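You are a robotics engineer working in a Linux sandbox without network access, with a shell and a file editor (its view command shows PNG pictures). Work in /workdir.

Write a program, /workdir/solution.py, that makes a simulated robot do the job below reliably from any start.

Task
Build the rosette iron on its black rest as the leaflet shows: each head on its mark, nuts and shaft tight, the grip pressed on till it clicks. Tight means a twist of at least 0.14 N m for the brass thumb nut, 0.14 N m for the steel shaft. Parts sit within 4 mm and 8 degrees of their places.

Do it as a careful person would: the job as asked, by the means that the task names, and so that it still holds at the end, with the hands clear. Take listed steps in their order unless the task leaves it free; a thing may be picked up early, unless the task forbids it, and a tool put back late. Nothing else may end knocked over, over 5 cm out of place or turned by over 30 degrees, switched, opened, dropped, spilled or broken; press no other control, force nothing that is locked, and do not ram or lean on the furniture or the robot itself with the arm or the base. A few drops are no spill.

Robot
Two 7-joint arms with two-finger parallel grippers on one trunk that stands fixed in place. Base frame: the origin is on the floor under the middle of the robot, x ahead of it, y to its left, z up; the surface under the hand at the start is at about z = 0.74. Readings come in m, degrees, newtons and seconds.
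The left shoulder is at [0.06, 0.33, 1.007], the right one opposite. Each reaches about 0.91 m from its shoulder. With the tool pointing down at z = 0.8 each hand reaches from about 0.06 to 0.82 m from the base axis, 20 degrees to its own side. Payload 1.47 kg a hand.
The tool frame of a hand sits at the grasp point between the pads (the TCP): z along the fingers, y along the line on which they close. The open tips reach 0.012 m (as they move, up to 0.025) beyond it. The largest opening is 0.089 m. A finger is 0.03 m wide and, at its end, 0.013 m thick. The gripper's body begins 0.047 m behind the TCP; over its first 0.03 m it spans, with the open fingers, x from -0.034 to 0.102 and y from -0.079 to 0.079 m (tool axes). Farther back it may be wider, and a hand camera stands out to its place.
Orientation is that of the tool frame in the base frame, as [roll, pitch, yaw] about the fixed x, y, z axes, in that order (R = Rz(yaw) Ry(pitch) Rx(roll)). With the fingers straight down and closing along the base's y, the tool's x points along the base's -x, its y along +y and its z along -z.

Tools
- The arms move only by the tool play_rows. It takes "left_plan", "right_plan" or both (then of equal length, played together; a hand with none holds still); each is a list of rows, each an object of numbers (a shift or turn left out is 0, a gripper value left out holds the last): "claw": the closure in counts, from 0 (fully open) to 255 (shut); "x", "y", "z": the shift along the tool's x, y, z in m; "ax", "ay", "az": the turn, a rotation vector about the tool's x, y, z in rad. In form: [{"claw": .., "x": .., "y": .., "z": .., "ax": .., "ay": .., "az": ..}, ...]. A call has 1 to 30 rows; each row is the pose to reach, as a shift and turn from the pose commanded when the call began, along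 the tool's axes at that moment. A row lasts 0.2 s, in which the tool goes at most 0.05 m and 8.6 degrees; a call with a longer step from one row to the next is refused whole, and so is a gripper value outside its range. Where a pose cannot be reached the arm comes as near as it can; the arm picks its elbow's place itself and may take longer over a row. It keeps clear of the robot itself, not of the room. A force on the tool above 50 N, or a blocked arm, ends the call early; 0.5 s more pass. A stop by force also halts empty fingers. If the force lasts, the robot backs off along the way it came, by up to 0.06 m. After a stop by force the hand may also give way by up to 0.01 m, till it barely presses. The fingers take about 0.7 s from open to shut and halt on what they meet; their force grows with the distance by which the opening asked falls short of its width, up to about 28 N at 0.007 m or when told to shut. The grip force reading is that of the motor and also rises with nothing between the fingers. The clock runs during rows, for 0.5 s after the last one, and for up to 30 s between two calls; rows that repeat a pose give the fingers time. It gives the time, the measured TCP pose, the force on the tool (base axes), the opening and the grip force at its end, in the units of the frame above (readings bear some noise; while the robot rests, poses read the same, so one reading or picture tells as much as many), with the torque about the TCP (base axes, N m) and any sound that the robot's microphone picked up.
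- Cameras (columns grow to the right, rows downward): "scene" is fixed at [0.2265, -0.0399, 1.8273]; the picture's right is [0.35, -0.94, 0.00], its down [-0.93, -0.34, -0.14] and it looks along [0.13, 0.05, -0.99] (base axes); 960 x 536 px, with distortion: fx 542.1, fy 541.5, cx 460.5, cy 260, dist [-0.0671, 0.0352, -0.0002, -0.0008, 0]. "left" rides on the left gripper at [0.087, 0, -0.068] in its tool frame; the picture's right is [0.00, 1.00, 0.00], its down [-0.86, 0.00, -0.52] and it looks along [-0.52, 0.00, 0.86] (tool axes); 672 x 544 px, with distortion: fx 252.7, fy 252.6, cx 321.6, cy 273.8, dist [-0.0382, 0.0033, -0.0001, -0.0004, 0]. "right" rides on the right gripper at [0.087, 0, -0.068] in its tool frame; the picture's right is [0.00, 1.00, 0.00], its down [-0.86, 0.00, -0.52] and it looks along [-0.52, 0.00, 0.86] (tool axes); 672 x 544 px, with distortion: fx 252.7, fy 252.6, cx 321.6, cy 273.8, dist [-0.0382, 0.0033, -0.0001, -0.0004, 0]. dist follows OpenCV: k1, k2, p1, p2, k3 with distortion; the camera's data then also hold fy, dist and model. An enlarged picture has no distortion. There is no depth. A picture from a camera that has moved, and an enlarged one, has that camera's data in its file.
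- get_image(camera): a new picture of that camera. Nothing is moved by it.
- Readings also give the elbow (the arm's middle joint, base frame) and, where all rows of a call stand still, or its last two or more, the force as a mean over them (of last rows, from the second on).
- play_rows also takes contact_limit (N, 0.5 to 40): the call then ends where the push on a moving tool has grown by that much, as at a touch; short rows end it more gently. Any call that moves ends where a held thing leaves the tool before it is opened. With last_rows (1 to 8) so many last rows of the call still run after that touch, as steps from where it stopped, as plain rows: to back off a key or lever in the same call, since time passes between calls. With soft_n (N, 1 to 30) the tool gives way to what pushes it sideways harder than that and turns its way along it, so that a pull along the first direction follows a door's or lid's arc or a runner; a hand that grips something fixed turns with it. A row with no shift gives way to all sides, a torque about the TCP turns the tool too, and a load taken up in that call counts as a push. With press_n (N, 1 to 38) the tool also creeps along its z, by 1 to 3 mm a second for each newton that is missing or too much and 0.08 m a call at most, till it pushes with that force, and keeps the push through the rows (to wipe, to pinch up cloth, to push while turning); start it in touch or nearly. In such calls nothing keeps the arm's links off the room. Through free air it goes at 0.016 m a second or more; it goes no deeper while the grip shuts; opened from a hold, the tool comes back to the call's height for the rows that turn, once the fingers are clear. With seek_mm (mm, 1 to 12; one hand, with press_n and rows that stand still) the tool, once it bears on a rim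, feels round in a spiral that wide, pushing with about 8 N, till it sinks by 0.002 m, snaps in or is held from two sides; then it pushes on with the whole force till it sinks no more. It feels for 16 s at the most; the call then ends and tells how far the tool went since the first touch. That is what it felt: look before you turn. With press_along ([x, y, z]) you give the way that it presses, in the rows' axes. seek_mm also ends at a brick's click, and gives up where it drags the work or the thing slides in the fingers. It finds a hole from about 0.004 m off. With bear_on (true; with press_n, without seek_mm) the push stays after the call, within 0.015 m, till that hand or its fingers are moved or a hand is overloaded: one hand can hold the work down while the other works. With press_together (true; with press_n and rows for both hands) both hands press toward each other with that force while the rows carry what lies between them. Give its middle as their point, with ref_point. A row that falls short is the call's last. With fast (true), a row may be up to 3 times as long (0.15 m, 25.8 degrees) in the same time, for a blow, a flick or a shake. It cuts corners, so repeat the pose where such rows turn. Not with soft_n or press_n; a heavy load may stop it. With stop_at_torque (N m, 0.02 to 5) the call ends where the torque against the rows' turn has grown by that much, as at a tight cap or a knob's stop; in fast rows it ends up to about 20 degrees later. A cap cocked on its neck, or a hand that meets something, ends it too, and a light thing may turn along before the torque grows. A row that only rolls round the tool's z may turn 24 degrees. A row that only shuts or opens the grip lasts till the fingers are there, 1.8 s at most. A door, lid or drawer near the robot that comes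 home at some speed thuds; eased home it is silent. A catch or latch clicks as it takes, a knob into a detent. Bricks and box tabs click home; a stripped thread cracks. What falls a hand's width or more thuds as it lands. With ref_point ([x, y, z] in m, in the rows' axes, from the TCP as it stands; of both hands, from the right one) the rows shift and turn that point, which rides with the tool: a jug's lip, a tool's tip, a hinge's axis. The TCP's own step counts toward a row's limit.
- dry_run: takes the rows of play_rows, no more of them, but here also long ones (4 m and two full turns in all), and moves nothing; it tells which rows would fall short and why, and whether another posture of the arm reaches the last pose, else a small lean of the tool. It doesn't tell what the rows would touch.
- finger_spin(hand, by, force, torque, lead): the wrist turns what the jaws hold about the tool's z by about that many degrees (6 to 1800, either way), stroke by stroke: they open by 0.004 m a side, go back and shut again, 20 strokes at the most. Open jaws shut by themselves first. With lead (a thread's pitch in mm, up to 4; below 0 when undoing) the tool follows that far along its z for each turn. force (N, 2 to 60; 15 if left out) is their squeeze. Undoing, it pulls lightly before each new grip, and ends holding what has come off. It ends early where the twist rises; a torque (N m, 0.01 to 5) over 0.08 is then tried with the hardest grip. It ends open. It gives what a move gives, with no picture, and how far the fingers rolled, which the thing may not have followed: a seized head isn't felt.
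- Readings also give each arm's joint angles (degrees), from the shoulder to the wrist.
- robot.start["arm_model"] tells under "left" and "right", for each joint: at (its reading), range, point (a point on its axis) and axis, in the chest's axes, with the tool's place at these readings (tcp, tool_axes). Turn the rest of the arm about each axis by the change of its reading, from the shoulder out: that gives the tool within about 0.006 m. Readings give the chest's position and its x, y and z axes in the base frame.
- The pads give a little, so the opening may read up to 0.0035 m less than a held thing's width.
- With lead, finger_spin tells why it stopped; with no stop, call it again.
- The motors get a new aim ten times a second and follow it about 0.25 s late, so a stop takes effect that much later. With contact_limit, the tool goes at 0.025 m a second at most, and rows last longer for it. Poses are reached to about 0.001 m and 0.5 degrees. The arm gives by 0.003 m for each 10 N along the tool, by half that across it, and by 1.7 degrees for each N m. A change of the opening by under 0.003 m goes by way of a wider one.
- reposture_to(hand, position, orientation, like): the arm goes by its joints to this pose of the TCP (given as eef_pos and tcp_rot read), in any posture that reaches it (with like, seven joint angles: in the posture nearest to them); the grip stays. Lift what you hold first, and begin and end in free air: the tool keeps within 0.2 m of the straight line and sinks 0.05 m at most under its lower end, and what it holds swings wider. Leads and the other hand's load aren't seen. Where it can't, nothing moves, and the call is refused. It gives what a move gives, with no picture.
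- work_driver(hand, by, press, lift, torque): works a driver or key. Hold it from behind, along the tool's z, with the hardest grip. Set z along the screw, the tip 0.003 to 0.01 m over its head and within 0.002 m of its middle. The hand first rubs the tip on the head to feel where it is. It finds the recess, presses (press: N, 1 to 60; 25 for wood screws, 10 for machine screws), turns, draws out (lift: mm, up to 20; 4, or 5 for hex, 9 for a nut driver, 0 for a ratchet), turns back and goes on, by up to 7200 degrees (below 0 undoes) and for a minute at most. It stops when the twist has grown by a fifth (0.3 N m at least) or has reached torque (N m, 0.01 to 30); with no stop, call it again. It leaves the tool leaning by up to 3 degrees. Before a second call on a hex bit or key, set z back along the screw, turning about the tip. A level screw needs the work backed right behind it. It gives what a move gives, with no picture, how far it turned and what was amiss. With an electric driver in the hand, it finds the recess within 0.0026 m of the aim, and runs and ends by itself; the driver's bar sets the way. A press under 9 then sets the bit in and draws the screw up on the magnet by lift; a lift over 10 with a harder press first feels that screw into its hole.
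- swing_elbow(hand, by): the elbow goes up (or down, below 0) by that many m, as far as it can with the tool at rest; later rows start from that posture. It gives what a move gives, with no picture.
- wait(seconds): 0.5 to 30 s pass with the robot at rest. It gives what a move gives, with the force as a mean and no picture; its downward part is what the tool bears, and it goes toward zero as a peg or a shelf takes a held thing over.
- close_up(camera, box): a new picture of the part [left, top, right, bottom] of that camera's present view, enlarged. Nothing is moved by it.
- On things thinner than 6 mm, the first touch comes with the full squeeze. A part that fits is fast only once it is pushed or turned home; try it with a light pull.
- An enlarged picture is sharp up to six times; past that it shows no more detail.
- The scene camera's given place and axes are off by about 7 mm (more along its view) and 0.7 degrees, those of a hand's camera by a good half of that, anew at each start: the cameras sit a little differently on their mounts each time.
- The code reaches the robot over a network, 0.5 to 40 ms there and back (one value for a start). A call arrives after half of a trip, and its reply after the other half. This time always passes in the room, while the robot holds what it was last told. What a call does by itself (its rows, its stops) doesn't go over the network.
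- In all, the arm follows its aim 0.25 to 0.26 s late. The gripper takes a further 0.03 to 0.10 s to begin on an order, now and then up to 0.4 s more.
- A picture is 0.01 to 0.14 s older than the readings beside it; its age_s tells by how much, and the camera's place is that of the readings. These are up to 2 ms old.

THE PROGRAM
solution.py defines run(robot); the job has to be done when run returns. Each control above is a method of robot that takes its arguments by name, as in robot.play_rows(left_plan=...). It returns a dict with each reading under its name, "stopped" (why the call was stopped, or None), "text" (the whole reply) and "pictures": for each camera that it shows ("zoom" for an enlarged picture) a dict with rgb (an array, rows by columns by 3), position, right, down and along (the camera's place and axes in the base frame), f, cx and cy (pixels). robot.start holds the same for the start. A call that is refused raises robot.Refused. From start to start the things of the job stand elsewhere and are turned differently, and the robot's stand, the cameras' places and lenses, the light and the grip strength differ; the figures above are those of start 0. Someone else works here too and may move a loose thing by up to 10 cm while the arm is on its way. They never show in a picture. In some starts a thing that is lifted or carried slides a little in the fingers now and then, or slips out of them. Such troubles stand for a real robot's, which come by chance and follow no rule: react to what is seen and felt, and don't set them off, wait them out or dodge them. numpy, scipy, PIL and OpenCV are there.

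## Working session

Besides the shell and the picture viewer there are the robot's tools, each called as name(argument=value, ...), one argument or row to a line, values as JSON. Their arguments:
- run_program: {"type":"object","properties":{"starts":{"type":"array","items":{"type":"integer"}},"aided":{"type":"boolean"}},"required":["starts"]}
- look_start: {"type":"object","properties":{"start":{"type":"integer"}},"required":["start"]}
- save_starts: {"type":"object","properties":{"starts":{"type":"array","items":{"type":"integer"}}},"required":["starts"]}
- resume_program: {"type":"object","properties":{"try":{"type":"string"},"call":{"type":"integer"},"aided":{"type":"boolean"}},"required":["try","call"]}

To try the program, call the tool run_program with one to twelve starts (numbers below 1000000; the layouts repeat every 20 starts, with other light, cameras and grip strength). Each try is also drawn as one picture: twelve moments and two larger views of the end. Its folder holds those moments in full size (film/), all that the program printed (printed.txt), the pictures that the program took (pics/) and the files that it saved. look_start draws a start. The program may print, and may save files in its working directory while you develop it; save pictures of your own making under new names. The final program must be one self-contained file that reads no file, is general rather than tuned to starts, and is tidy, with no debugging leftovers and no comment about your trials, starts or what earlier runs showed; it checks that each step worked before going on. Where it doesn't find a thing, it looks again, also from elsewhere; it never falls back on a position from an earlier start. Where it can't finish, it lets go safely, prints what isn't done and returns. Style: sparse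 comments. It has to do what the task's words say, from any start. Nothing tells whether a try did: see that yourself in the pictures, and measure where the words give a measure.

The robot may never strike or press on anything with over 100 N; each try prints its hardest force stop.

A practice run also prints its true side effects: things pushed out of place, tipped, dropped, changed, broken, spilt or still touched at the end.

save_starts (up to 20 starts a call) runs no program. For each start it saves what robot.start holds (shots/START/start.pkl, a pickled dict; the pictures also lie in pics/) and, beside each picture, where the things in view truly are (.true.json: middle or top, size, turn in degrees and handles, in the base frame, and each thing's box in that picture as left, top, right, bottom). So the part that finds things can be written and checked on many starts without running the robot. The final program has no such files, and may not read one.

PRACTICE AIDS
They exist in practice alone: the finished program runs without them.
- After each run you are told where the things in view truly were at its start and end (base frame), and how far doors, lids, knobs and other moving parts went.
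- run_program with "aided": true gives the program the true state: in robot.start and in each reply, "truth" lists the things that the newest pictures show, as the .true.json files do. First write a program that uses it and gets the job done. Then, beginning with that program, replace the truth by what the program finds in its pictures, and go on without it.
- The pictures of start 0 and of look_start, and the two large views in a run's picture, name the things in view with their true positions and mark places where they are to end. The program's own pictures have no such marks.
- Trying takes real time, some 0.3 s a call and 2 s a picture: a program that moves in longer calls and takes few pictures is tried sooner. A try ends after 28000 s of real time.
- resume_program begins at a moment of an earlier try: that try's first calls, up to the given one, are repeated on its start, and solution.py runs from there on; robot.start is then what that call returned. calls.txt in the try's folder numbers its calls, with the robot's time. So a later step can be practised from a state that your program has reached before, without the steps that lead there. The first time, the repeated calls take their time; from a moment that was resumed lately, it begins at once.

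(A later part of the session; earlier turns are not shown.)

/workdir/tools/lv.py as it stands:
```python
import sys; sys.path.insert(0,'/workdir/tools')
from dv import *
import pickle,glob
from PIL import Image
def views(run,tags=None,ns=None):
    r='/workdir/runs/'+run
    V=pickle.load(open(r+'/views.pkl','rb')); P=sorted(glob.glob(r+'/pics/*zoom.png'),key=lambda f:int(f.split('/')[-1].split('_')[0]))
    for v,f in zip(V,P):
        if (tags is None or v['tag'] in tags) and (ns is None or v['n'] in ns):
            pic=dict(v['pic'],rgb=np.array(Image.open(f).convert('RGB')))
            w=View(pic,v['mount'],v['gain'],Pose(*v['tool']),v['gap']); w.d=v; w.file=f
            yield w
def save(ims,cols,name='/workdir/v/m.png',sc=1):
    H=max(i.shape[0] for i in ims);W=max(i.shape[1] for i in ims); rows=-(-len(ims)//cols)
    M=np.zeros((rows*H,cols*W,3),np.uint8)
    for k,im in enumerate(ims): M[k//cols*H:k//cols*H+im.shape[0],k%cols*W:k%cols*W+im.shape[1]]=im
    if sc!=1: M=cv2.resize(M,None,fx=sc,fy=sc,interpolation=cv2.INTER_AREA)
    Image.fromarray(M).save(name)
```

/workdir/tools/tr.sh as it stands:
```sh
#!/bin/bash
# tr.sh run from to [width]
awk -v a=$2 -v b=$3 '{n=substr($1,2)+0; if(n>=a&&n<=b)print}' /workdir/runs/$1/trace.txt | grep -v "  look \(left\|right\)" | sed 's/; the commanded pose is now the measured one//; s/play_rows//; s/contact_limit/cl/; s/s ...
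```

```bash
cd /workdir; cat src/f_cell.py
```

```text
# ---------------------------------------------------------------- looking round

# how many, least match; in mm: height of the pinch, reach of the tips beyond it, opening before, width;
# tilts in degrees: up to which it drops onto its foot, at which it lies, from which it overturns, others after a fall
Part = namedtuple('Part', 'count least pinch depth opening width stands lies overturns falls')
PARTS = {'cross': Part(1, 0.35, 11, 4.7, 40, 20, 60, 150, 181, (15,)),
         **{kind: Part(1, 0.38, 32, 12, 36, 12, 33, 112, 181, (15,)) for kind in HEADS},
         'guard': Part(1, 0.36, 5, 3.3, 76, 56, 76, 90, 92, (20, 180, 160)),
         'grip': Part(1, 0.29, 58, 18, 48, 27, 5, 87, 181, (70, 105)),
         'shaft': Part(1, 0.32, 47, 9.3, 36, 13, 7, 95, 181, (78, 110)),
         'nut': Part(4, 0.26, 6, 4, 36, 21, 55, 90, 102, (25, 45, 135, 155, 180))}

# where along its axis a fallen part catches the eye, and how far from there it is sought, in mm
ANCHORS = {**dict.fromkeys(HEADS, ([7], 22)), 'cross': ([15], 54), 'guard': ([5], 14), 'grip': ([42], 14),
           'shaft': (range(14, 90, 14), 8)}


class Cell:
    """The two arms, and what they have seen of the bench."""

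    def __init__(self, robot):
        self.robot = robot
        self.arms = [Arm(robot, hand) for hand in ('left', 'right')]
        self.bench = None

    def set_up(self):
        for arm in self.arms:
            arm.reposture(pointing_down([0.44, arm.pose.p[1] + 0.08 * arm.side, 1.04], 90 * arm.side))
        self.bench = Bench(self.spot_rest())
        for arm, away in zip(self.arms, (0.34, -0.48)):
            arm.home = pointing_down([0.42, self.bench.rest.p[1] + away, 1.04], 0)
            arm.wall = self.bench.high[1] - 5 * MM
        for arm in self.arms[::-1]:
            self.take_turn(arm)
            self.set_camera(arm)
            for place in self.beat(arm):
                self.take_stock(self.look_over(arm, place, 0.35, -80 * arm.side))
        self.bench.rest = self.arms[0].rest

    def spot_rest(self):
        for shift in (0, -0.06, 0.12):
            for arm in self.arms:
                arm.move(Pose(arm.aim.p + [shift, 0, 0], arm.aim.R))
                rest = find_rest(arm.look(arm.aim.out(lattice(np.eye(3), 300, 300, 0, step=0.3) + [-0.1, 0, 0.3])))
                if rest is not None:
                    return rest
        raise Trouble('the rest was not found')

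    def set_camera(self, arm):
        rest, views = self.bench.rest, []
        yaw = arm.bearing(rest.p)
        corners = rest.out(lattice(np.eye(3), 80, 80, 0, step=0.08))
        for swing, lean, ahead, aside, height in ((-80, 0, 0, 0, 0.13), (-40, 0, 0, 0.1, 0.2), (0, 0, -0.07, 0, 0.26),
                                                  (0, 22, -0.03, 0, 0.17), (40, 0, 0, -0.1, 0.2), (80, 0, 0, 0, 0.13)):
            tool = pointing_down(rest.p + height * UP, yaw - swing * arm.side, lean)
            tool = Pose(tool.out([ahead, -aside * arm.side, 0]), tool.R)
            while arm.spare_reach(tool) < 0.02:
                tool.p -= 0.01 * unit((tool.p - arm.shoulder) * [1, 1, 0])
            self.travel(arm, tool, gap=0.088)
            views.append(arm.look(corners))
        arm.mount, arm.rest, _ = calibrate(views)

    def beat(self, arm, shift=0.0):
        """Places from over which an arm sees its side of the bench."""
        return [self.bench.rest.p + [dx - 0.04 + shift, (dy + shift) * arm.side, 0]
                for dx, dy in ((0, 0.09), (0.2, 0.09), (0.2, 0.33), (0, 0.33))]

    def other(self, arm):
        return self.arms[arm is self.arms[0]]

    def park(self, arm):
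        if not arm.parked:
            self.travel(arm, arm.home)

    def take_turn(self, arm):
        self.park(self.other(arm))

    def leeway(self, arm, points):
        """How far these points keep to the arm's side of the other hand's home."""
        return (arm.side * (np.atleast_2d(points)[:, 1] - self.other(arm).home.p[1])).min()

    def free_arm(self, arm):
        """Gives an arm that could not go on more room, and brings it home by whatever way is open."""
        other = self.other(arm)
        if other.parked:
            with suppress(Trouble):
                other.move(Pose(other.home.p + [-0.04, 0.03 * other.side, 0.12], other.home.R))
        for way in (UP, -arm.aim.R[:, 2], unit(arm.home.p - arm.aim.p), UP):
            if arm.aim.p[2] < BENCH + 0.26:
                arm.touch(Pose(arm.aim.p + 0.08 * way, arm.aim.R), 6, 4 * MM)
                arm.take_aim_from_readings()
        try:
            self.park(arm)
        except Trouble:
            if arm.aim.p[2] < self.bench.headroom([arm.aim], arm.load) + 0.04:
                raise
            arm.reposture(arm.home)
        arm.balked = other.balked = False

    def lifted(self, arm, pose, z):
        pose = pose.raised(max(z - pose.p[2], 0))
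        for _ in range(12):
            if arm.spare_reach(pose) < 0.008:
                pose.p -= 0.004 * unit((pose.p - arm.shoulder) * [1, 1, 0])
        return pose

    def travel(self, arm, goal, gap=None):
        """Up, across and down; by the joints where the elbow would not follow."""
        z = self.bench.headroom([arm.aim, *arm.path([goal])], arm.load)
        way = [self.lifted(arm, pose, z) for pose in (arm.aim, goal) if pose.p[2] < z - MM] + [goal]
        if not arm.follows(arm.path(way)):
            if arm.aim.p[2] < z + 0.04:
                arm.move(self.lifted(arm, arm.aim, z + 0.045), settle=0)
            arm.reposture(self.lifted(arm, goal, z + 0.045))
            way = [goal]
        arm.move(*way, gap=gap)

    def choose(self, arm, options, hull, without=None, make=lambda tool: tool):
        """The best of (cost, tool pose, or what make turns into one) that is in reach and has room."""
        crowding, best = self.bench.crowding(hull, without), (CLASH, None)
        for cost, option in sorted(options, key=lambda option: option[0]):
            if cost >= best[0]:
                break
            tool = make(option)
            if (tool is not None and abs(arm.twist(tool)) < 155 and arm.spare_reach(tool) > 0.008
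                    and self.leeway(arm, tool.out([[0, 0, 0], [0, 0, -0.3]])) > 0.2):
                cost += abs(arm.twist(tool)) / 100 + abs(arm.twist(tool) - arm.twist(arm.aim)) / 80 + crowding(tool)
                if cost < best[0] and arm.posture(tool) is not None:
                    best = cost, tool
        if best[1] is None:
            raise NoRoom(f'the {arm.hand} hand has no room or reach there')
        return best[1]

    def look_over(self, arm, place, distance, yaw):
        """A wide picture from above, with the hand near this yaw."""
        back = Pose(np.array([0.17 * distance, 0, -distance]) - arm.camera.p)
        options = []
        for swing, lean, share in product(range(-180, 180, 20), (0, 12, 24, -12), (0, 0.25, 0.5)):
            tool = pointing_down(place + share * (arm.home.p - place) * [1, 1, 0], yaw + swing, lean) * back
            cramped = max(0.3 - distances([tool.p], [arm.shoulder])[0, 0], 0)
            options.append((abs(swing) / 20 + abs(lean) / 3 + 100 * share + 80 * cramped, tool))
        self.travel(arm, self.choose(arm, options, hand_hull(0.089, 0.02)))
        field = lattice(np.diag([0.8, 1, 1]), 100, 100, 0, step=0.1) * distance / 0.21
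        return arm.look((arm.aim * back.inverse()).out(field))

    def take_stock(self, view, lost=None):
        """Brings the list of loose parts up to date with a picture; gives the odd places if lost stays lost."""
        bench = self.bench
        search = Search(view, bench)
        bench.note_ground(search)
        for thing in [t for t in bench.loose if view.sees(t.bounds(4 * MM)).all()]:
            spread = (2, 2, 0.01, 0.01, 0.01, 3) if thing.pose.tilt < 30 else (3, 3, 3, 4, 4, 4)
            thing.pose = fit([view], thing.shape, thing.pose, spread)[0]
            thing.score = search.belief(thing)
            if thing.score < 1:
                bench.loose.remove(thing)
        for kind in PARTS:
            if kind == 'nut':
                search.hide('brass', [t for t in bench.loose if t.kind == 'grip'] + list(bench.built.values()))
            if sum(thing.kind == kind for thing in bench.built.values()) < PARTS[kind].count:
                self.seek_standing(search, kind, False)
        if lost is None or not bench.lacks(lost):
            return []
        search.ground |= search.on_rest
        self.seek_standing(search, lost, True)
        return self.seek_fallen(search, lost) if bench.lacks(lost) and lost != 'nut' else []

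    def seek_standing(self, search, kind, on_rest):
        view, tries = search.view, PARTS[kind].count + 1 + 2 * (kind in Search.DISCS or on_rest)
        reach = {'nut': 4, 'shaft': 11}.get(kind, 7)
        for guess in search.guesses(kind, 12):
            place = view.on_plane(view.project(guess.p), self.bench.level(guess.p))
            rivals = self.rivals(Thing(kind, guess))
            if any(rival.kind == kind for rival in rivals):
                tries -= 1
            elif tries > 0 and self.bench.on_rest(place) == on_rest and not any(rival.score > 1.25 for rival in rivals):
                tries -= 1
                starts = scan([view], SHAPES[kind], [Pose(place, guess.R)], lattice(np.eye(3), reach, reach, 0), 2)
                spread = (6, 6, 0.5, 0.01, 0.01, 6) if kind == 'nut' else (6, 6, 3, 5, 5, 6)
                self.admit(search, Thing(kind, best_fit([view], SHAPES[kind], starts, spread, keep=1)[0]))

    def seek_fallen(self, search, kind):
        view, bench, part, shape = search.view, self.bench, PARTS[kind], SHAPES[kind]
        known = bench.loose + list(bench.built.values())
        spots = search.patches(Search.DISCS[kind][0], known, 3) if kind in Search.DISCS else search.tangles(known, 4)
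        anchors, reach = ANCHORS[kind]
        attitudes = shape.attitudes((0, part.lies, *part.falls), 12 if kind in HEADS else 8)
        found = []
        for place in spots:
            poses = [bench.lay(kind, Pose([*place, 0], R) * Pose(-z * MM * UP)) for R, z in product(attitudes, anchors)]
            poses = [pose for pose in poses if not (shape.period and view.edge_on(pose))]
            starts = scan([view], shape, poses, lattice(np.eye(3), reach, reach, 0, step=2 * MM), 8, 1.0)
            thing = Thing(kind, best_fit([view], shape, starts, (6, 6, 3, 8, 8, 8))[0])
            if not (shape.period and view.edge_on(thing.pose)) and not self.rivals(thing):
                found.append(thing)
        if found:
            self.admit(search, max(found, key=search.belief))
        return spots if bench.lacks(kind) else []

    def rivals(self, thing):
        return [other for other in self.bench.loose if other.covers(thing.middle, 4 * MM)]

    def admit(self, search, thing):
        thing.score, rivals = search.belief(thing), self.rivals(thing)
        doubts = sum(other.kind == thing.kind and other.covers(thing.middle, 0.01) for other in self.bench.doubted)
        needed = max([1 + 0.3 * doubts] + [rival.score for rival in rivals])
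        if thing.score > needed and search.view.sees(thing.bounds(0)).mean() > 0.9:
            self.bench.loose = [other for other in self.bench.loose if other not in rivals] + [thing]

    def look_for(self, arm, kind, places, yaw=None):
        """Looks over these places, and over whatever is odd there, till a part of this kind turns up."""
        yaw = split_turn(arm.aim.R)[0] if yaw is None else yaw
        known, seen = sum(thing.kind == kind for thing in self.bench.loose), np.zeros((0, 2))
        queue = [(np.array([*place[:2], BENCH]), 0.34) for place in places]
        while queue and self.bench.lacks(kind) and sum(thing.kind == kind for thing in self.bench.loose) <= known:
            place, distance = queue.pop(0)
            if distances(seen, [place]).min(initial=1) > (0.1 if distance > 0.3 else 0.03):
                seen = np.vstack([seen, place[:2]])
                with suppress(NoRoom):
                    odd = self.take_stock(self.look_over(arm, place, distance, yaw), kind)
                    queue += [(np.r_[spot, BENCH], 0.24) for spot in odd[:2] if distance > 0.3]

    def candidates(self, kind):
        """The loose parts of this kind; it looks again if it knows of none."""
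        for (shift, yaw), arm in product(((0.0, 80), (-0.05, -40), (0.07, 0)), self.arms[::1 if kind in HEADS else -1]):
            if not any(thing.kind == kind for thing in self.bench.loose):
                self.take_turn(arm)
                self.look_for(arm, kind, self.beat(arm, shift), yaw * arm.side)
        found = [thing for thing in self.bench.loose if thing.kind == kind]
        if not found:
            self.bench.doubted.clear()
            raise Lost(f'the {kind} was not found')
        return found
```

```bash
cd /workdir; cat src/h_job.py; cat src/z_dev.py
```

```text
# ---------------------------------------------------------------- the leaflet's steps

SHOULDER, CROSS_TOP, HUB_TOP, GUARD_SEAT, GRIP_SEAT = 0.046, 0.004, 0.018, 0.048, 0.059
NUDGES = [np.zeros((1, 2)), np.vstack([[0, 0], polar(1.3 * MM, np.arange(0, 360, 90) * DEG)]),
          polar(2.2 * MM, np.arange(30, 360, 60) * DEG)]

# heights over the seat: where the part first meets its mate, and between which it has gone on
Joint = namedtuple('Joint', 'entry low high')
JOINTS = {kind: Joint(*np.array(heights) * MM) for kind, heights in {
    **dict.fromkeys(HEADS, (4, -3, 1.8)), 'cross': (20, -3, 2), 'nut': (16, 3.2, 9), 'shaft': (12, 2, 9),
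    'guard': (47, -3, 2), 'grip': (43, -3, 20)}.items()}

NUT_PITCH, NUT_TURNS, SHAFT_PITCH, SHAFT_TURNS = 1.0 * MM, 6, 1.25 * MM, 4
PUSH, LIFT, SNUG, TIGHT = 14, 6, 0.1, 0.2


def kind_of_part(name):
    return name.split()[-1]


class Job(Handler):
    def __init__(self, robot):
        super().__init__(robot)
        self.started, self.fast = set(), set()

    def mates(self, name):
        return {'cross': HEADS, 'nut': name.split()[:1], 'shaft': ['cross'], 'guard': ['shaft'],
                'grip': ['shaft']}.get(kind_of_part(name), [])

    def seat(self, name, arm):
        """Where a part ends up, from what is known of its mates."""
        kind, mates = kind_of_part(name), [self.bench.built[mate].pose for mate in self.mates(name)]
        if kind in HEADS:
            return arm.rest * SEATS[kind]
        if kind == 'cross':
            studs = np.array([complex(*pose.p[:2]) for pose in mates])
            yaw = np.angle(-((studs - studs.mean()) ** 4).sum()) / 4 / DEG
            return upright([studs.mean().real, studs.mean().imag, POCKETS + SHOULDER], yaw)
        height = {'nut': CROSS_TOP, 'shaft': HUB_TOP, 'guard': HUB_TOP + GUARD_SEAT, 'grip': HUB_TOP + GRIP_SEAT}[kind]
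        return upright([*mates[0].out(0.1 * UP * (kind in ('guard', 'grip')))[:2], POCKETS + SHOULDER + height])

    def locate(self, view, name, spread=(1, 1, 0.2, 0.2, 0.2, 2)):
        """Refreshes the pose of a part that is already built in; tells whether it was seen."""
        thing = self.bench.built[name]
        pose, score = fit([view], thing.shape, thing.pose, spread, blurs=(1.0, 0.6, 0.35, 0.22))
        if score > 0.6 * PARTS[thing.kind].least:
            thing.pose = pose
        return thing.pose is pose

    def nearest_arm(self, thing, seat):
        arm = min(self.arms, key=lambda arm: self.effort(arm, thing, seat))
        self.take_turn(arm)
        return arm

    def sits(self, thing, seat):
        off, joint = seat.inverse() * thing.pose, JOINTS[thing.kind]
        square = thing.kind not in HEADS or abs(wrap(off.yaw, thing.shape.period)) < 4
        upright_enough = off.tilt < (2.5 if thing.shape.period else 8)
        return square and upright_enough and np.hypot(*off.p[:2]) < 3 * MM and joint.low - MM < off.p[2] < joint.high + MM

    def place(self, name):
        """Puts a part onto its mates and sees that it sits there."""
        kind, bench = kind_of_part(name), self.bench
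        seat = self.seat(name, self.arms[0])
        there = [thing for thing in bench.loose if thing.kind == kind and thing.covers(seat.p, 3 * MM)]
        if there:
            arm = self.nearest_arm(there[0], seat)
            self.examine(arm, there[0], seat)
            if self.sits(there[0], self.seat(name, arm)):
                bench.loose.remove(there[0])
                bench.built[name] = there[0]
                return
        arm = self.fetch(kind, seat)
        seat = self.lower(arm, name)
        thing = self.release(arm)
        view = arm.look(thing.bounds(8 * MM))
        heights = np.arange(thing.pose.p[2], seat.p[2], -2 * MM)[1:] if kind == 'grip' else []
        starts = [thing.pose] + [upright([*seat.p[:2], z]) for z in heights]
        thing.pose, score = best_fit([view], thing.shape, starts, (1.5, 1.5, 0.5, 2, 2, 4))
        if score < 0.6 * PARTS[kind].least or not self.sits(thing, seat):
            bench.loose.append(thing)
            raise Trouble(f'the {kind} does not sit in its place')
        thing.pose = upright([*thing.pose.p[:2], (seat if thing.shape.period else thing.pose).p[2]], thing.pose.yaw)
        bench.built[name] = thing

    def lower(self, arm, name):
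        """Brings the load to its seat and gives the seat; the hand still holds it."""
        kind = arm.load.kind
        joint, mates = JOINTS[kind], self.mates(name)
        for nudges in NUDGES:
            seat = self.placing(arm, self.seat(name, arm))
            things = [self.bench.built[mate] for mate in mates] or [Thing(kind, seat)]
            view = self.present(arm, seat, joint.entry + 0.034, np.vstack([thing.bounds(0) for thing in things]))
            for mate in mates:
                self.locate(view, mate)
            if askew(arm.load.pose) > 32 or abs(arm.gap - PARTS[kind].width * MM) > 5 * MM:
                raise Trouble(f'the {kind} has shifted in the fingers')
            seat = self.placing(arm, self.seat(name, arm))
            self.arms[0].clicked = self.arms[1].clicked = False
            height = self.insert(arm, seat, joint, nudges)
            if joint.low < height < joint.high:
                return seat
            arm.move(arm.aim.raised(max(joint.entry + 0.01 - height, 0.002)), step=0.02, settle=0)
            if kind == 'nut' and height < joint.low:
                arm.load.pose = arm.load.pose * Pose(UP * arm.load.shape.height, np.diag([1.0, -1, -1]))
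                raise Trouble('the nut did not catch the thread; it may be upside down')
        raise Trouble(f'the {kind} did not go on')

    def straddle(self, name, height, width, lean=0, shift=0, orbit=0):
        """Brings an open hand round a built part, the tips about this height over its seat."""
        thing = self.bench.built[name]
        arm = self.nearest_arm(thing, thing.pose)
        thing.failures.append(arm.hand)
        hand = pointing_down([0, 0, 0], 0, lean) * Pose(np.array([shift, 0, 4 * MM - finger_tip(width)]) - arm.jaws)
        opening, seat = width + 0.01, self.seat(name, arm).raised(height + 4 * MM)

        def make(yaw):
            ends = [seat.spun(yaw - way) * hand for way in (0, orbit)]
            roomy = all(arm.spare_reach(self.short_of(tool, thing)) > 0.01 and abs(arm.twist(tool)) < 150 for tool in ends)
            return ends[0] if roomy and arm.posture(ends[1]) is not None else None

        now = split_turn(arm.aim.R)[0]
        options = [(abs(swing) / 200, now + swing) for swing in range(-180, 180, 15)]
        swept = [(hand.inverse() * upright([0, 0, 0], -share * orbit) * hand).out(BODY) for share in (0, 0.33, 0.67, 1)]
        tool = self.choose(arm, options, np.vstack(swept), thing, make)
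        self.go_near(arm, self.short_of(tool, thing) * Pose([0, 0, -0.012]), opening)
        view = arm.look(np.vstack([self.bench.built[other].bounds(0) for other in (name, *self.mates(name))]))
        for mate in self.mates(name):
            self.locate(view, mate)
        centre = self.seat(name, arm).p + UP * (height + 4 * MM)
        tool = Pose(tool.p + centre - seat.p, tool.R)
        above = self.short_of(tool, thing)
        arm.move(above)
        if arm.touch(tool, 5, 3 * MM) and np.linalg.norm(arm.pose.p - tool.p) > 1.5 * MM:
            arm.move(above, step=0.02)
            raise Trouble(f'the fingers did not get round the {thing.kind}')
        thing.failures.pop()
        span = (arm.twist(tool) - orbit, arm.twist(tool)) if lean else (-150, 150)
        return arm, Stance(centre, hand.inverse().p, np.round(hand.R.T @ -UP, 9), opening, *span)

    def run_down(self, arm, stance, degrees, pitch):
        strokes = int(np.ceil(degrees / 300))
        for _ in range(strokes):
            if arm.drive(stance, degrees / strokes, 24, PUSH, pitch, SNUG):
                break

    def pull_tight(self, arm, stance, stroke, push):
        """Turns on slowly till the twist is felt, and felt again at once."""
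        for limit in [TIGHT] * 3 + [0.85 * TIGHT] * 5:
            if arm.drive(stance, stroke, stroke / 26, push, 0, limit) and arm.drive(stance, 39, 3, push, 0, limit):
                return
        raise Trouble('the thread does not come tight')

    def head_error(self, arm, head):
        """How far a head is turned off its mark, anticlockwise."""
        thing = self.bench.built[head]
        view = arm.look(thing.bounds(3 * MM))
        spun = [thing.pose.spun(yaw) for yaw in range(0, thing.shape.period, 3)]
        starts = scan([view], thing.shape, spun, lattice(np.eye(3), 1, 1, 0))
        pose, score = best_fit([view], thing.shape, starts, (1, 1, 0.2, 0.2, 0.2, 4))
        if score < 0.2:
            raise Trouble(f'the {head} head is not seen')
        thing.pose = pose
        return wrap(pose.yaw - arm.rest.yaw, thing.shape.period)

    def true_up(self, arm, head, stance):
        """Turns a head onto its mark by its loose nut, which it follows when slightly lifted."""
        error, follows = self.head_error(arm, head) - 0.8, 1.0
        for _ in range(8):
            if abs(error) < 2.2:
                break
            stroke = np.clip(error / follows, -130, 50)
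            stance = stance._replace(centre=np.r_[self.bench.built[head].pose.p[:2], stance.centre[2]])
            arm.drive(stance, stroke, max(3, abs(stroke) / 25), -LIFT, 0, SNUG if stroke > 0 else None)
            before, error = error, self.head_error(arm, head) - 0.8
            follows = np.clip((before - error) / stroke, 0.7 * follows, 1)

    def tighten_nut(self, name):
        """The head tends to turn along, so it is turned back before the nut is pulled tight."""
        head, nut = name.split()[0], self.bench.built[name]
        arm, stance = self.straddle(name, 4 * MM, PARTS['nut'].width * MM)
        if name not in self.started:
            self.started.add(name)
            self.run_down(arm, stance, 360 * NUT_TURNS - 80, NUT_PITCH)
        for _ in range(4):
            self.true_up(arm, head, stance)
            self.pull_tight(arm, stance, 108, PUSH)
            if abs(self.head_error(arm, head)) < 4:
                self.fast.add(name)
                break
            arm.drive(stance, -70, 4, PUSH)
        nut.pose = self.seat(name, arm)
        self.withdraw(arm, nut)
        if name not in self.fast:
            raise Trouble(f'the {head} head does not stay on its mark')

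    def tighten_shaft(self, name):
        """Runs it down by the stem, then takes the knurled foot from aslant, where the fingers have more purchase."""
        shaft = self.bench.built[name]
        arm, stance = self.straddle(name, 42 * MM, PARTS['shaft'].width * MM)
        self.run_down(arm, stance, 360 * SHAFT_TURNS + 360, SHAFT_PITCH)
        shaft.pose = self.seat(name, arm)
        self.withdraw(arm, shaft)
        arm, stance = self.straddle(name, 4 * MM, 23 * MM, -36, 7 * MM, 54)
        self.pull_tight(arm, stance, 54, 0)
        self.fast.add(name)
        self.withdraw(arm, shaft)

    def press_grip(self, name):
        """Presses on the grip's top, unless it has already clicked home in the fingers."""
        grip = self.bench.built[name]
        if self.clicked() and grip.pose.p[2] < self.seat(name, self.arms[0]).p[2] + 3 * MM:
            self.fast.add(name)
            return
        arm = self.nearest_arm(grip, grip.pose)
        seat = self.seat(name, arm)
        top = pointing_down(seat.p + UP * (grip.shape.height + finger_tip(0)), split_turn(arm.aim.R)[0])
        self.go_near(arm, top.raised(JOINTS['grip'].high + 0.012))
        arm.grip()
        for force in (6, 12, 20):
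            felt = arm.touch(top.raised(-0.018), force, MM)
            if felt and abs(arm.pose.p[2] - top.p[2]) < 3 * MM and (self.clicked() or force == 20):
                self.fast.add(name)
                break
        arm.move(top.raised(0.04), step=0.02)
        if name not in self.fast:
            raise Trouble('the grip did not click home')

    def clicked(self):
        return any(arm.clicked for arm in self.arms)

    def steps(self):
        """(what, method, part, where it is noted once done), in the leaflet's order."""
        built, fast = self.bench.built, self.fast
        steps = [(f'the {kind} head on its mark', self.place, kind, built) for kind in HEADS]
        steps += [('the cross on the studs', self.place, 'cross', built)]
        for head in sorted(HEADS, key=lambda kind: self.spare(self.arms[1], (self.bench.rest * SEATS[kind]).p)):
            steps += [(f'a nut on the {head} head', self.place, f'{head} nut', built),
                      (f'the nut on the {head} head tight', self.tighten_nut, f'{head} nut', fast)]
        return steps + [('the shaft on the cross', self.place, 'shaft', built),
                        ('the shaft tight', self.tighten_shaft, 'shaft', fast),
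                        ('the guard on the shaft', self.place, 'guard', built),
                        ('the grip on the shaft', self.place, 'grip', built),
                        ('the grip pressed home', self.press_grip, 'grip', fast)]

    def recover(self, name):
        """Frees the hands after a trouble, and looks for what has fallen."""
        for arm in self.arms:
            load, arm.load, where = arm.load, None, arm.pose
            if load:
                arm.grip()
                arm.load = load if arm.gap > 3 * MM else None
            if arm.balked:
                self.free_arm(arm)
            if arm.load:
                self.set_down(arm, self.bench.rest)
            elif load:
                self.after_fall(arm, name, Thing(load.kind, where * load.pose))

    def after_fall(self, arm, name, thing):
        bench, kind = self.bench, thing.kind
        start, end = arm.source, thing.middle
        if bench.on_rest(end, 0.06):
            view = self.look_over(arm, bench.rest.p, 0.27, split_turn(arm.aim.R)[0])
            seat = upright(self.seat(name, arm).p, thing.pose.yaw)
            rise = JOINTS[kind].entry / 2
            starts = scan([view], thing.shape, [seat.raised(rise)], lattice(np.eye(3), 4, 4, rise / MM + 2))
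            self.admit(Search(view, bench), Thing(kind, best_fit([view], thing.shape, starts, (3, 3, 3, 4, 4, 6))[0]))
            if 'cross' not in bench.built:
                self.check_heads(arm, view)
            self.take_stock(view, kind)
        if bench.lacks(kind):
            self.look_for(arm, kind, [start + share * (end - start) for share in (0.1, 0.55, 1, 1.4)])

    def check_heads(self, arm, view):
        for kind in [kind for kind in HEADS if kind in self.bench.built]:
            head = self.bench.built[kind]
            if not (self.locate(view, kind, (2, 2, 0.5, 2, 2, 4)) and self.sits(head, self.seat(kind, arm))):
                self.bench.loose.append(self.bench.built.pop(kind))

    def build(self):
        """Works through the steps; gives those that are not done."""
        steps, failures = self.steps(), Counter()
        while todo := [step for step in steps if step[2] not in step[3]]:
            what, method, name, _ = todo[0]
            if failures[what] >= 14:
                break
            try:
                self.recover(name)
                method(name)
            except Exception as trouble:
                print(f'{what}: {trouble}')
                failures[what] += 7 if isinstance(trouble, Lost) else 1
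        return [step[0] for step in todo]

    def clear_hands(self):
        for arm in self.arms:
            for _ in range(2):
                with suppress(Exception):
                    if arm.load:
                        self.set_down(arm, self.bench.rest)
            with suppress(Exception):
                if arm.load:
                    arm.touch(arm.aim.raised(BENCH - arm.aim.p[2]), 3, 4 * MM)
                    self.release(arm)
            for _ in range(2):
                with suppress(Exception):
                    if arm.balked:
                        self.free_arm(arm)
                    self.park(arm)


def run(robot):
    job = Job(robot)
    for _ in range(3):
        try:
            job.set_up()
            break
        except Exception as trouble:
            print(f'Looking round: {trouble}')
    else:
        print('Not done: no part of the iron is built.')
        return
    left = job.build()
    job.clear_hands()
    print(f'Not done: {"; ".join(left)}.' if left else 'The iron is built.')


# ================= development only
import pickle, time, traceback, sys, builtins
np.set_printoptions(precision=2, suppress=True, linewidth=200)
class Halt(BaseException): pass
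class Dev:
    cap = 2400; out = None; views = []; t = 0; truth = []; n = 0
def say(*a):
    if Dev.out is None: Dev.out = open('trace.txt', 'w')
    builtins.print(f'[{Dev.n} {Dev.t:.0f}]', *a, file=Dev.out, flush=True)
def ps(p): return f'{np.round(p.p * 1000, 1)} yaw {p.yaw:.1f} tilt {p.tilt:.1f}'
class Spy:
    def __init__(s, robot): s.r = robot; s.start = robot.start; s.Refused = robot.Refused
    def __getattr__(s, name):
        def f(**kw):
            try: r = getattr(s.r, name)(**kw)
            except s.Refused as e: say('REFUSED', name, str(e)[:300]); raise
            Dev.n += 1; Dev.t = r.get('t', Dev.t)
            if Dev.t > Dev.cap: raise Halt
            if 'truth' in r and r['truth']: Dev.truth = r['truth']
            h = kw.get('hand') or ('left' if 'left_plan' in kw else 'right' if 'right_plan' in kw else None)
            extra = ' | '.join(x for x in r['text'].split('\n') if not x.startswith(('t:', 'left_', 'right_', 'chest', 'left joints', 'right joints', 'stops so', 'truth')))
            if h and name != 'dry_run':
                o = {k: v for k, v in kw.items() if not k.endswith('_plan') and k not in ('hand', 'like', 'position', 'orientation', 'ref_point')}
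                say('    ', h[0], name, len(kw.get(h + '_plan', [])), o or '', np.round(np.array(r[h + '_eef_pos']) * 1000, 1), r[h + '_tcp_rot'], 'F', r[h + '_wrist_force'], 'Mz', r[h + '_moment'][2], 'gap', r[h + '_finger_gap'], 'q', np.round(r[h + '_joint angles']).astype(int).tolist(), extra[:330].replace('the force on the tool changed by as much as was asked', 'TOUCH').replace('; the commanded pose now lies on the row\'s line, as far along as the tool', ''))
            return r
        return f
def hook(cls, name, after=None, before=None):
    old = getattr(cls, name) if isinstance(cls, type) else cls[name]
    def new(*a, **k):
        if before: before(*a, **k)
        r = old(*a, **k)
        if after: after(r, *a, **k)
        return r
    if isinstance(cls, type): setattr(cls, name, new)
    else: cls[name] = new
def truth_of(kind, pose):
    c = pose.out([0, 0, SHAPES[kind].height / 2]); T = [t for t in Dev.truth if kind in t['name']]
    if not T: return ''
    t = min(T, key=lambda t: np.linalg.norm(c - t['centre']))
    return f"ERR {np.round((c - t['centre']) * 1000, 1)} tyaw {wrap(t['yaw'] + 90 - pose.yaw, SHAPES[kind].period or 1e-9):.1f} ttilt {t['tilt']}"
def note_view(v, arm, points):
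    v.n = Dev.n
    fr = sys._getframe(2)
    Dev.views.append(dict(n=Dev.n, hand=arm.hand, tag=fr.f_code.co_name, pic={k: x for k, x in v.picture.items() if k != 'rgb'}, tool=(v.tool.p, v.tool.R), gap=v.gap, mount=arm.mount, gain=arm.gain,
        load=arm.load and (arm.load.kind, arm.load.pose.p, arm.load.pose.R), truth=Dev.truth, built={k: (t.kind, t.pose.p, t.pose.R) for k, t in (JOB[0].bench.built if JOB[0].bench else {}).items()},
        loose=[(t.kind, t.pose.p, t.pose.R, t.score) for t in (JOB[0].bench.loose if JOB[0].bench else [])], rest=arm.rest and (arm.rest.p, arm.rest.R)))
    say('  look', arm.hand, fr.f_code.co_name, 'f', v.f)
    pickle.dump(Dev.views, open('views.pkl', 'wb'))
JOB = []
hook(Arm, 'look', note_view)
hook(Job, '__init__', lambda r, s, robot: JOB.append(s))
hook(globals(), 'calibrate', lambda r, v: say('CAL', r[0][:3] * 1e3, r[0][3:] / DEG, ps(r[1]), 'rms', round(r[2] * 1e3, 3)))
hook(Cell, 'take_stock', lambda r, s, v, lost=None: say('  stock', lost, len(r), ', '.join(f'{t.kind} {t.pose.p[0]:.3f} {t.pose.p[1]:.3f} t{t.pose.tilt:.0f} {t.score:.2f}' for t in s.bench.loose if lost in (None, t.kind))) or lost and say('  LOST', lost, 'truth', [(t['centre'], t['tilt']) for t in Dev.truth if lost in t['name'] and abs(t['centre'][2] - 0.805) > 0.0005], 'known', [(np.round(t.middle, 3).tolist(), round(t.pose.tilt), round(t.score, 2)) for t in s.bench.loose if t.kind == lost]))
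hook(Handler, 'measure', lambda r, s, v, t: say('  measure', t.kind, ps(r[0]), f'score {r[1]:.2f}', truth_of(t.kind, r[0])))
hook(Handler, 'pick', lambda r, s, arm, *a: say('  picked', arm.hand, arm.load.kind, ps(arm.load.pose), 'lean', round(180 - arm.aim.tilt)))
hook(Handler, 'release', lambda r, s, arm: say('  released', r.kind, ps(r.pose), 'lean', round(180 - arm.aim.tilt)))
hook(Handler, 'check_hold', lambda r, s, arm, v: say('  hold', arm.load.kind, ps(arm.load.pose), f'score {arm.load.score:.2f}', truth_of(arm.load.kind, v.tool * arm.load.pose)), lambda s, arm, v: say('  prior', ps(arm.load.pose)))
hook(Handler, 'insert', lambda r, s, arm, seat, *a: say('  inserted', arm.load.kind, round(r * 1e3, 1)), lambda s, arm, seat, *a: say('  insert at', ps(seat)))
hook(Job, 'locate', lambda r, s, v, name, *a: say('  locate', name, r, ps(s.bench.built[name].pose), f'score {match(v, s.bench.built[name].shape, s.bench.built[name].pose):.2f}', truth_of(s.bench.built[name].kind, s.bench.built[name].pose)))
hook(Job, 'sits', lambda r, s, t, seat: say('  sits', r, t.kind, ps(seat.inverse() * t.pose), truth_of(t.kind, t.pose)))
hook(Job, 'head_error', lambda r, s, arm, head: say('  HEAD', head, arm.hand[0], round(r, 1), [(t['yaw']) for t in Dev.truth if np.hypot(*(np.array(t['centre'][:2]) - s.bench.built[head].pose.p[:2])) < 0.012]))
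for _m in ('place', 'tighten_nut', 'tighten_shaft', 'press_grip'):
    hook(Job, _m, lambda r, s, name: say('DONE', name, f'cpu {time.process_time():.0f}'), lambda s, name, _m=_m: say('STEP', _m, name))
import builtins
def print(*a):
    e = sys.exc_info()[1]
    if e is not None and not isinstance(e, Halt):
        say('TROUBLE', *a)
        if not isinstance(e, Trouble): say(traceback.format_exc())
    builtins.print(f'[{Dev.n}]', *[str(x)[:110] for x in a])
_run = run
def run(robot):
    try:
        _run(Spy(robot))
    except Halt:
        print('halted')
    except BaseException:
        say(traceback.format_exc()); raise
    finally:
        print('t', Dev.t, 'calls', Dev.n, 'cpu', round(time.process_time()))
```

```bash
cd /workdir; tools/tr.sh 026_start64 343 375 220; tools/tr.sh 026_start64 265 272 220
```

```text
[343 627] measure nut [ 484.3 -109. 749.1] yaw -120.1 tilt 89.7 score 0.26 ERR [ 0.3 1.3 -0.8] tyaw -0.0 ttilt 90
[344 633] l 5 [ 487.7 -121.4 815.1] [-179.7, -0.2, -71.2] F [1.1, 0.3, 0.9] Mz 0.0 gap 0.0359 q [13, 50, 47, 86, -40, 62, -2] 
[345 636] l 11 {'cl': 4} [ 489.5 -121.8 772.4] [-180.0, -0.5, -71.2] F [-0.3, -0.5, 0.7] Mz -0.02 gap 0.0359 q [14, 53, 44, 86, -42, 57, -2] 
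[346 637] l 1 [ 489. -122. 773.2] [179.9, -0.5, -71.2] F [-0.2, -0.7, 1.1] Mz -0.01 gap 0.0212 q [14, 53, 44, 86, -41, 57, -2] 
[346 637] picked left nut [-14. 1.2 22.5] yaw 123.9 tilt 89.8 lean 0
[347 641] l 16 [605.2 -57.1 820.5] [179.7, -58.2, -96.2] F [0.0, 0.0, -0.5] Mz 0.0 gap 0.0212 q [-29, 84, 73, 94, -27, 34, -72] 
[348 642] l 3 [605.2 -57.1 820.7] [179.7, -58.1, -96.2] F [-0.3, 0.3, 0.2] Mz 0.03 gap 0.0212 q [-29, 84, 73, 94, -27, 34, -72] 
[349 644] l 3 [606.3 -56.1 817.6] [179.7, -58.1, -96.2] F [0.2, -0.3, 0.6] Mz 0.01 gap 0.0212 q [-29, 84, 73, 94, -27, 34, -72] 
[350 644] prior [-14. 1.2 22.5] yaw 123.9 tilt 89.8
[350 644] hold nut [-13.2 1.1 22.8] yaw 166.9 tilt 88.9 score 1.83 ERR [-0.4 2. -0.1] tyaw -0.0 ttilt 32
[351 650] l 30 {'cl': 3} [607.1 -58.2 767.1] [-179.4, -58.2, -97.0] F [0.7, 0.6, 0.1] Mz 0.01 gap 0.0212 q [-28, 89, 70, 91, -28, 32, -76] stop 28 : TOUCH got
[352 651] l 1 [607. -58.3 767. ] [-179.4, -58.2, -97.0] F [0.0, 0.1, 0.0] Mz -0.02 gap 0.0332 q [-28, 89, 70, 91, -28, 32, -76] 
[353 653] l 7 [617.2 29. 820.7] [-179.4, -58.2, -97.0] F [0.0, 0.1, 0.2] Mz 0.03 gap 0.0332 q [-40, 83, 74, 97, -26, 40, -78] 
[354 654] l 3 [617.3 29.1 820.8] [-179.4, -58.2, -97.0] F [0.4, -0.2, -0.1] Mz 0.0 gap 0.0332 q [-40, 83, 74, 97, -26, 40, -78] 
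[355 655] l 3 [616.8 31.2 822.9] [179.6, -58.1, -96.2] F [-0.6, 0.0, 0.5] Mz -0.06 gap 0.0332 q [-41, 83, 74, 97, -25, 41, -77] 
[355 655] released nut [604.7 -70.4 743.8] yaw -96.6 tilt 32.9 lean 58
[356 656] l 3 [614.2 28. 840.1] [-179.9, -58.5, -96.8] F [0.3, 0.3, -0.1] Mz 0.0 gap 0.0332 q [-41, 82, 76, 98, -25, 41, -76] the left forearm leant on something, up to 38 N | hardest press of base, trunk or arm so far: 
[356 656] TROUBLE nut: the left arm did not get through: stop 2 : the arm was blocked (forearm on something outside)
[357 658] r 6 [ 381.2 -517.1 1157.8] [180.0, 0.0, -0.1] F [0.6, -0.5, 0.0] Mz 0.01 gap 0.0 q [-32, -18, 2, 104, 0, 94, -31] the left forearm leant on something, up to 9 N | hardest press of base, trunk or arm so far: 32 
[358 659] r 3 [ 381.3 -517.1 1157.7] [180.0, 0.0, -0.1] F [-0.3, -0.5, 0.1] Mz 0.02 gap 0.0 q [-32, -18, 2, 104, 0, 94, -31] the left forearm leant on something, up to 8 N | hardest press of base, trunk or arm so far: 32
[359 660] r 3 [ 379.8 -516.1 1160.1] [180.0, 0.0, -0.1] F [0.4, 0.5, -0.1] Mz 0.03 gap 0.0 q [-32, -18, 2, 104, 0, 95, -30] the left forearm leant on something, up to 8 N | hardest press of base, trunk or arm so far: 32 
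[360 664] l 20 {'cl': 6} [611.4 12.1 891.4] [179.6, -58.9, -96.7] F [-0.6, -0.4, 0.1] Mz -0.01 gap 0.0332 q [-40, 78, 79, 98, -22, 43, -73] the left forearm leant on something, up to 47 N | hardest press of base, trunk o
[361 666] l 20 {'cl': 6} [608.1 22.8 906.3] [179.8, -59.5, -98.2] F [-1.0, -0.7, 0.5] Mz 0.05 gap 0.0332 q [-42, 78, 81, 98, -21, 46, -74] the left forearm leant on something, up to 57 N | hardest press of base, trunk or
[362 668] l 20 {'cl': 6} [603.3 8.1 909.3] [179.6, -59.9, -98.5] F [-1.0, 0.0, -0.2] Mz 0.01 gap 0.0332 q [-41, 77, 81, 98, -21, 45, -73] the left forearm leant on something, up to 55 N | hardest press of base, trunk or 
[363 673] l 20 {'cl': 6} [603.2 7.8 989.1] [179.7, -59.9, -98.6] F [-0.8, -0.1, 0.5] Mz 0.03 gap 0.0332 q [-41, 72, 86, 96, -18, 50, -69] hardest press of base, trunk or arm so far: 56 N
[364 675] l reposture_to 0 [ 420. 334.2 1040.1] [-180.0, 0.1, 0.0] F [0.0, 0.1, 0.2] Mz -0.04 gap 0.0332 q [-1, -23, 0, 128, 0, 76, -1] hardest press of base, trunk or arm so far: 56 N
[365 676] l 3 [ 420.1 334. 1040. ] [-180.0, 0.0, 0.0] F [-0.3, -0.4, -0.1] Mz 0.01 gap 0.0332 q [-1, -23, 0, 128, 0, 76, -1] hardest press of base, trunk or arm so far: 56 N
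[366 680] r 11 [ 597.9 -367.4 952.8] [-180.0, 0.0, 14.9] F [0.5, -0.2, 0.7] Mz 0.0 gap 0.0 q [-18, 14, 15, 102, -4, 64, -16] hardest press of base, trunk or arm so far: 56 N
[367 681] r 3 [ 597.8 -367.5 952.9] [-180.0, 0.0, 14.9] F [-0.2, -0.3, -0.1] Mz 0.01 gap 0.0 q [-18, 14, 15, 102, -4, 64, -16] hardest press of base, trunk or arm so far: 56 N
[368 682] r 3 [ 591.2 -365.3 952.4] [-180.0, 0.0, 14.9] F [0.2, -0.4, -0.4] Mz -0.01 gap 0.0 q [-18, 13, 15, 104, -4, 64, -16] hardest press of base, trunk or arm so far: 56 N
[369 682] stock None 0 shaft 0.586 -0.242 t0 1.30, nut 0.428 -0.405 t0 2.00, nut 0.633 -0.355 t0 2.00, guard 0.372 -0.247 t2 1.90, grip 0.421 -0.332 t0 1.45, nut 0.450 -0.070 t0 2.00
[370 685] r 7 [ 629.5 -351.5 816. ] [-180.0, 0.0, 14.9] F [-0.8, 0.1, -0.3] Mz 0.0 gap 0.0361 q [-14, 30, 13, 103, -9, 48, -11] hardest press of base, trunk or arm so far: 56 N
[371 686] r 3 [ 629.5 -351.5 816.1] [-180.0, 0.0, 14.9] F [0.0, 0.1, 0.1] Mz 0.0 gap 0.0361 q [-14, 30, 13, 103, -9, 48, -11] hardest press of base, trunk or arm so far: 56 N
[372 687] r 3 [ 633.3 -355.4 813.9] [-180.0, 0.0, 14.9] F [-0.7, -0.1, 0.3] Mz -0.01 gap 0.0361 q [-14, 31, 13, 102, -9, 48, -12] hardest press of base, trunk or arm so far: 56 N
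[373 687] measure nut [ 637.5 -355. 756.3] yaw -0.0 tilt 137.7 score 0.45 ERR [1.4 0.9 1.9] tyaw 0.0 ttilt 46
[374 694] r 4 [ 627.4 -356.4 815.6] [179.9, -5.7, 0.9] F [0.4, 1.1, -0.1] Mz -0.02 gap 0.0361 q [-13, 26, 11, 110, -7, 38, 1] hardest press of base, trunk or arm so far: 56 N
[375 697] r 11 {'cl': 4} [ 630.9 -357.1 773.7] [-180.0, -5.7, 0.9] F [0.2, 0.3, 0.1] Mz -0.01 gap 0.0361 q [-14, 32, 11, 110, -10, 34, 3] hardest press of base, trunk or arm so far: 56 N | stop 11 : TOUCH got
[265 471] stock nut 0 nut 0.677 -0.272 t0 2.00, nut 0.428 -0.405 t0 2.00, nut 0.633 -0.354 t0 1.94, nut 0.450 -0.072 t0 2.00
[265 471] LOST nut truth [([0.45, -0.068, 0.761], 33), ([0.631, -0.356, 0.75], 46), ([0.677, -0.273, 0.746], 0), ([0.426, -0.407, 0.746], 0)] known [([0.677, -0.272, 0.75], 0, np.float64(2.0)), ([0.428, -0.405, 0.75], 0,
[265 471] PUSHED True nut [ -0. -55. 11.] 0 [ 0. -48. 0.] lean 40
[266 475] r 12 [ 638.8 -285.9 953.5] [179.8, 0.0, 15.2] F [-0.2, 0.5, -0.3] Mz -0.03 gap 0.0001 q [-8, 23, 16, 90, -7, 68, -7] 
[267 476] r 3 [ 638.7 -285.8 953.5] [179.7, 0.0, 15.2] F [-0.2, -0.7, 0.0] Mz 0.02 gap 0.0001 q [-8, 23, 16, 90, -7, 68, -7] 
[268 478] r 3 [ 637.9 -281. 951.6] [-179.9, -0.1, 15.0] F [0.6, -0.4, -0.3] Mz 0.02 gap 0.0001 q [-8, 23, 16, 91, -6, 68, -6] 
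[269 478] stock None 0 nut 0.678 -0.273 t0 2.00, shaft 0.586 -0.242 t0 1.30, nut 0.428 -0.405 t0 2.00, nut 0.632 -0.355 t0 2.00, guard 0.372 -0.247 t2 1.90, grip 0.421 -0.332 t0 1.45, nut 0.450 -0.072 t0 2.00
[270 481] r 10 [ 675.7 -271.4 814.9] [-179.8, 0.3, 15.0] F [0.1, 0.2, 0.2] Mz 0.02 gap 0.0359 q [-6, 39, 15, 88, -12, 54, -3] 
[271 482] r 3 [ 675.7 -271.4 815.2] [-179.8, 0.3, 15.0] F [-0.1, 0.6, 1.1] Mz -0.04 gap 0.0359 q [-6, 39, 15, 88, -12, 54, -3] 
[272 484] r 3 [ 678.4 -272.1 813.7] [179.9, -0.2, 15.0] F [0.1, 0.8, 0.1] Mz 0.04 gap 0.0359 q [-6, 40, 15, 88, -12, 54, -3] 
```

```bash
cd /workdir; grep -l "leant" runs/*/trace.txt; grep -c "leant" runs/*/trace.txt | grep -v ":0"; cat tools/ja.py; ls runs/026_start64; grep -n "^35[0-9]\|^36[0-4]" runs/026_start64/calls.txt | cut -c1-200
```

```text
runs/013_start26/trace.txt
runs/013_start33/trace.txt
runs/013_start39/trace.txt
runs/020_start64/trace.txt
runs/026_start64/trace.txt
runs/013_start26/trace.txt:2
runs/013_start33/trace.txt:1
runs/013_start39/trace.txt:3
runs/020_start64/trace.txt:1
runs/026_start64/trace.txt:7
import sys,time; sys.path.insert(0,'/workdir/tools')
from lv import *
class R: pass
def job_at(run,n):
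    s=int(run.split('start')[1]); r=R(); r.start=pickle.load(open(f'/workdir/shots/{s%20}/start.pkl','rb')); j=Job(r)
    V=pickle.load(open(f'/workdir/runs/{run}/views.pkl','rb')); V=[v for v in V if v['n']<=n]
    rest=Pose(*[v for v in V if v['rest']][-1]['rest']); j.bench=Bench(rest)
    for arm,away in zip(j.arms,(0.34,-0.48)):
        arm.home=pointing_down([0.42,rest.p[1]+away,1.04],0); arm.wall=j.bench.high[1]-5*MM; arm.aim=arm.home; arm.rest=rest
    for w in views(run,['look_over'],[v['n'] for v in V]): j.bench.note_ground(Search(w,j.bench))
    v=V[-1]; j.last=v
    j.bench.loose=[Thing(k,Pose(p,R_),s) for k,p,R_,s in v['loose']]
    j.bench.built={k:Thing(a,Pose(p,R_)) for k,(a,p,R_) in v['built'].items()}
    for a in j.arms:
        if a.hand==v['hand']: a.aim=Pose(*v['tool'])
    return j
def hmap(j,name='/workdir/v/m.png'):
    H=j.bench.heights(); im=cv2.applyColorMap(np.uint8(np.clip(np.sqrt(np.maximum(H-BENCH,0)/0.15),0,1)*255),cv2.COLORMAP_JET)[...,::-1]
    im=np.ascontiguousarray(im.transpose(1,0,2)[::-1,::-1]); Image.fromarray(im).resize((im.shape[1]*3//2,im.shape[0]*3//2),0).save(name)
calls.txt
film
film.png
pics
printed.txt
solution.py
trace.txt
views.pkl
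350:350 643.6 s close_up
351:351 650.1 s play_rows
352:352 651.0 s play_rows
353:353 652.9 s play_rows
354:354 654.1 s play_rows
355:355 655.2 s play_rows
356:356 656.2 s play_rows
357:357 657.9 s play_rows
358:358 659.0 s play_rows
359:359 660.2 s play_rows
360:360 664.3 s play_rows
361:361 666.3 s play_rows
362:362 668.1 s play_rows
363:363 672.7 s play_rows
364:364 675.4 s reposture_to
```

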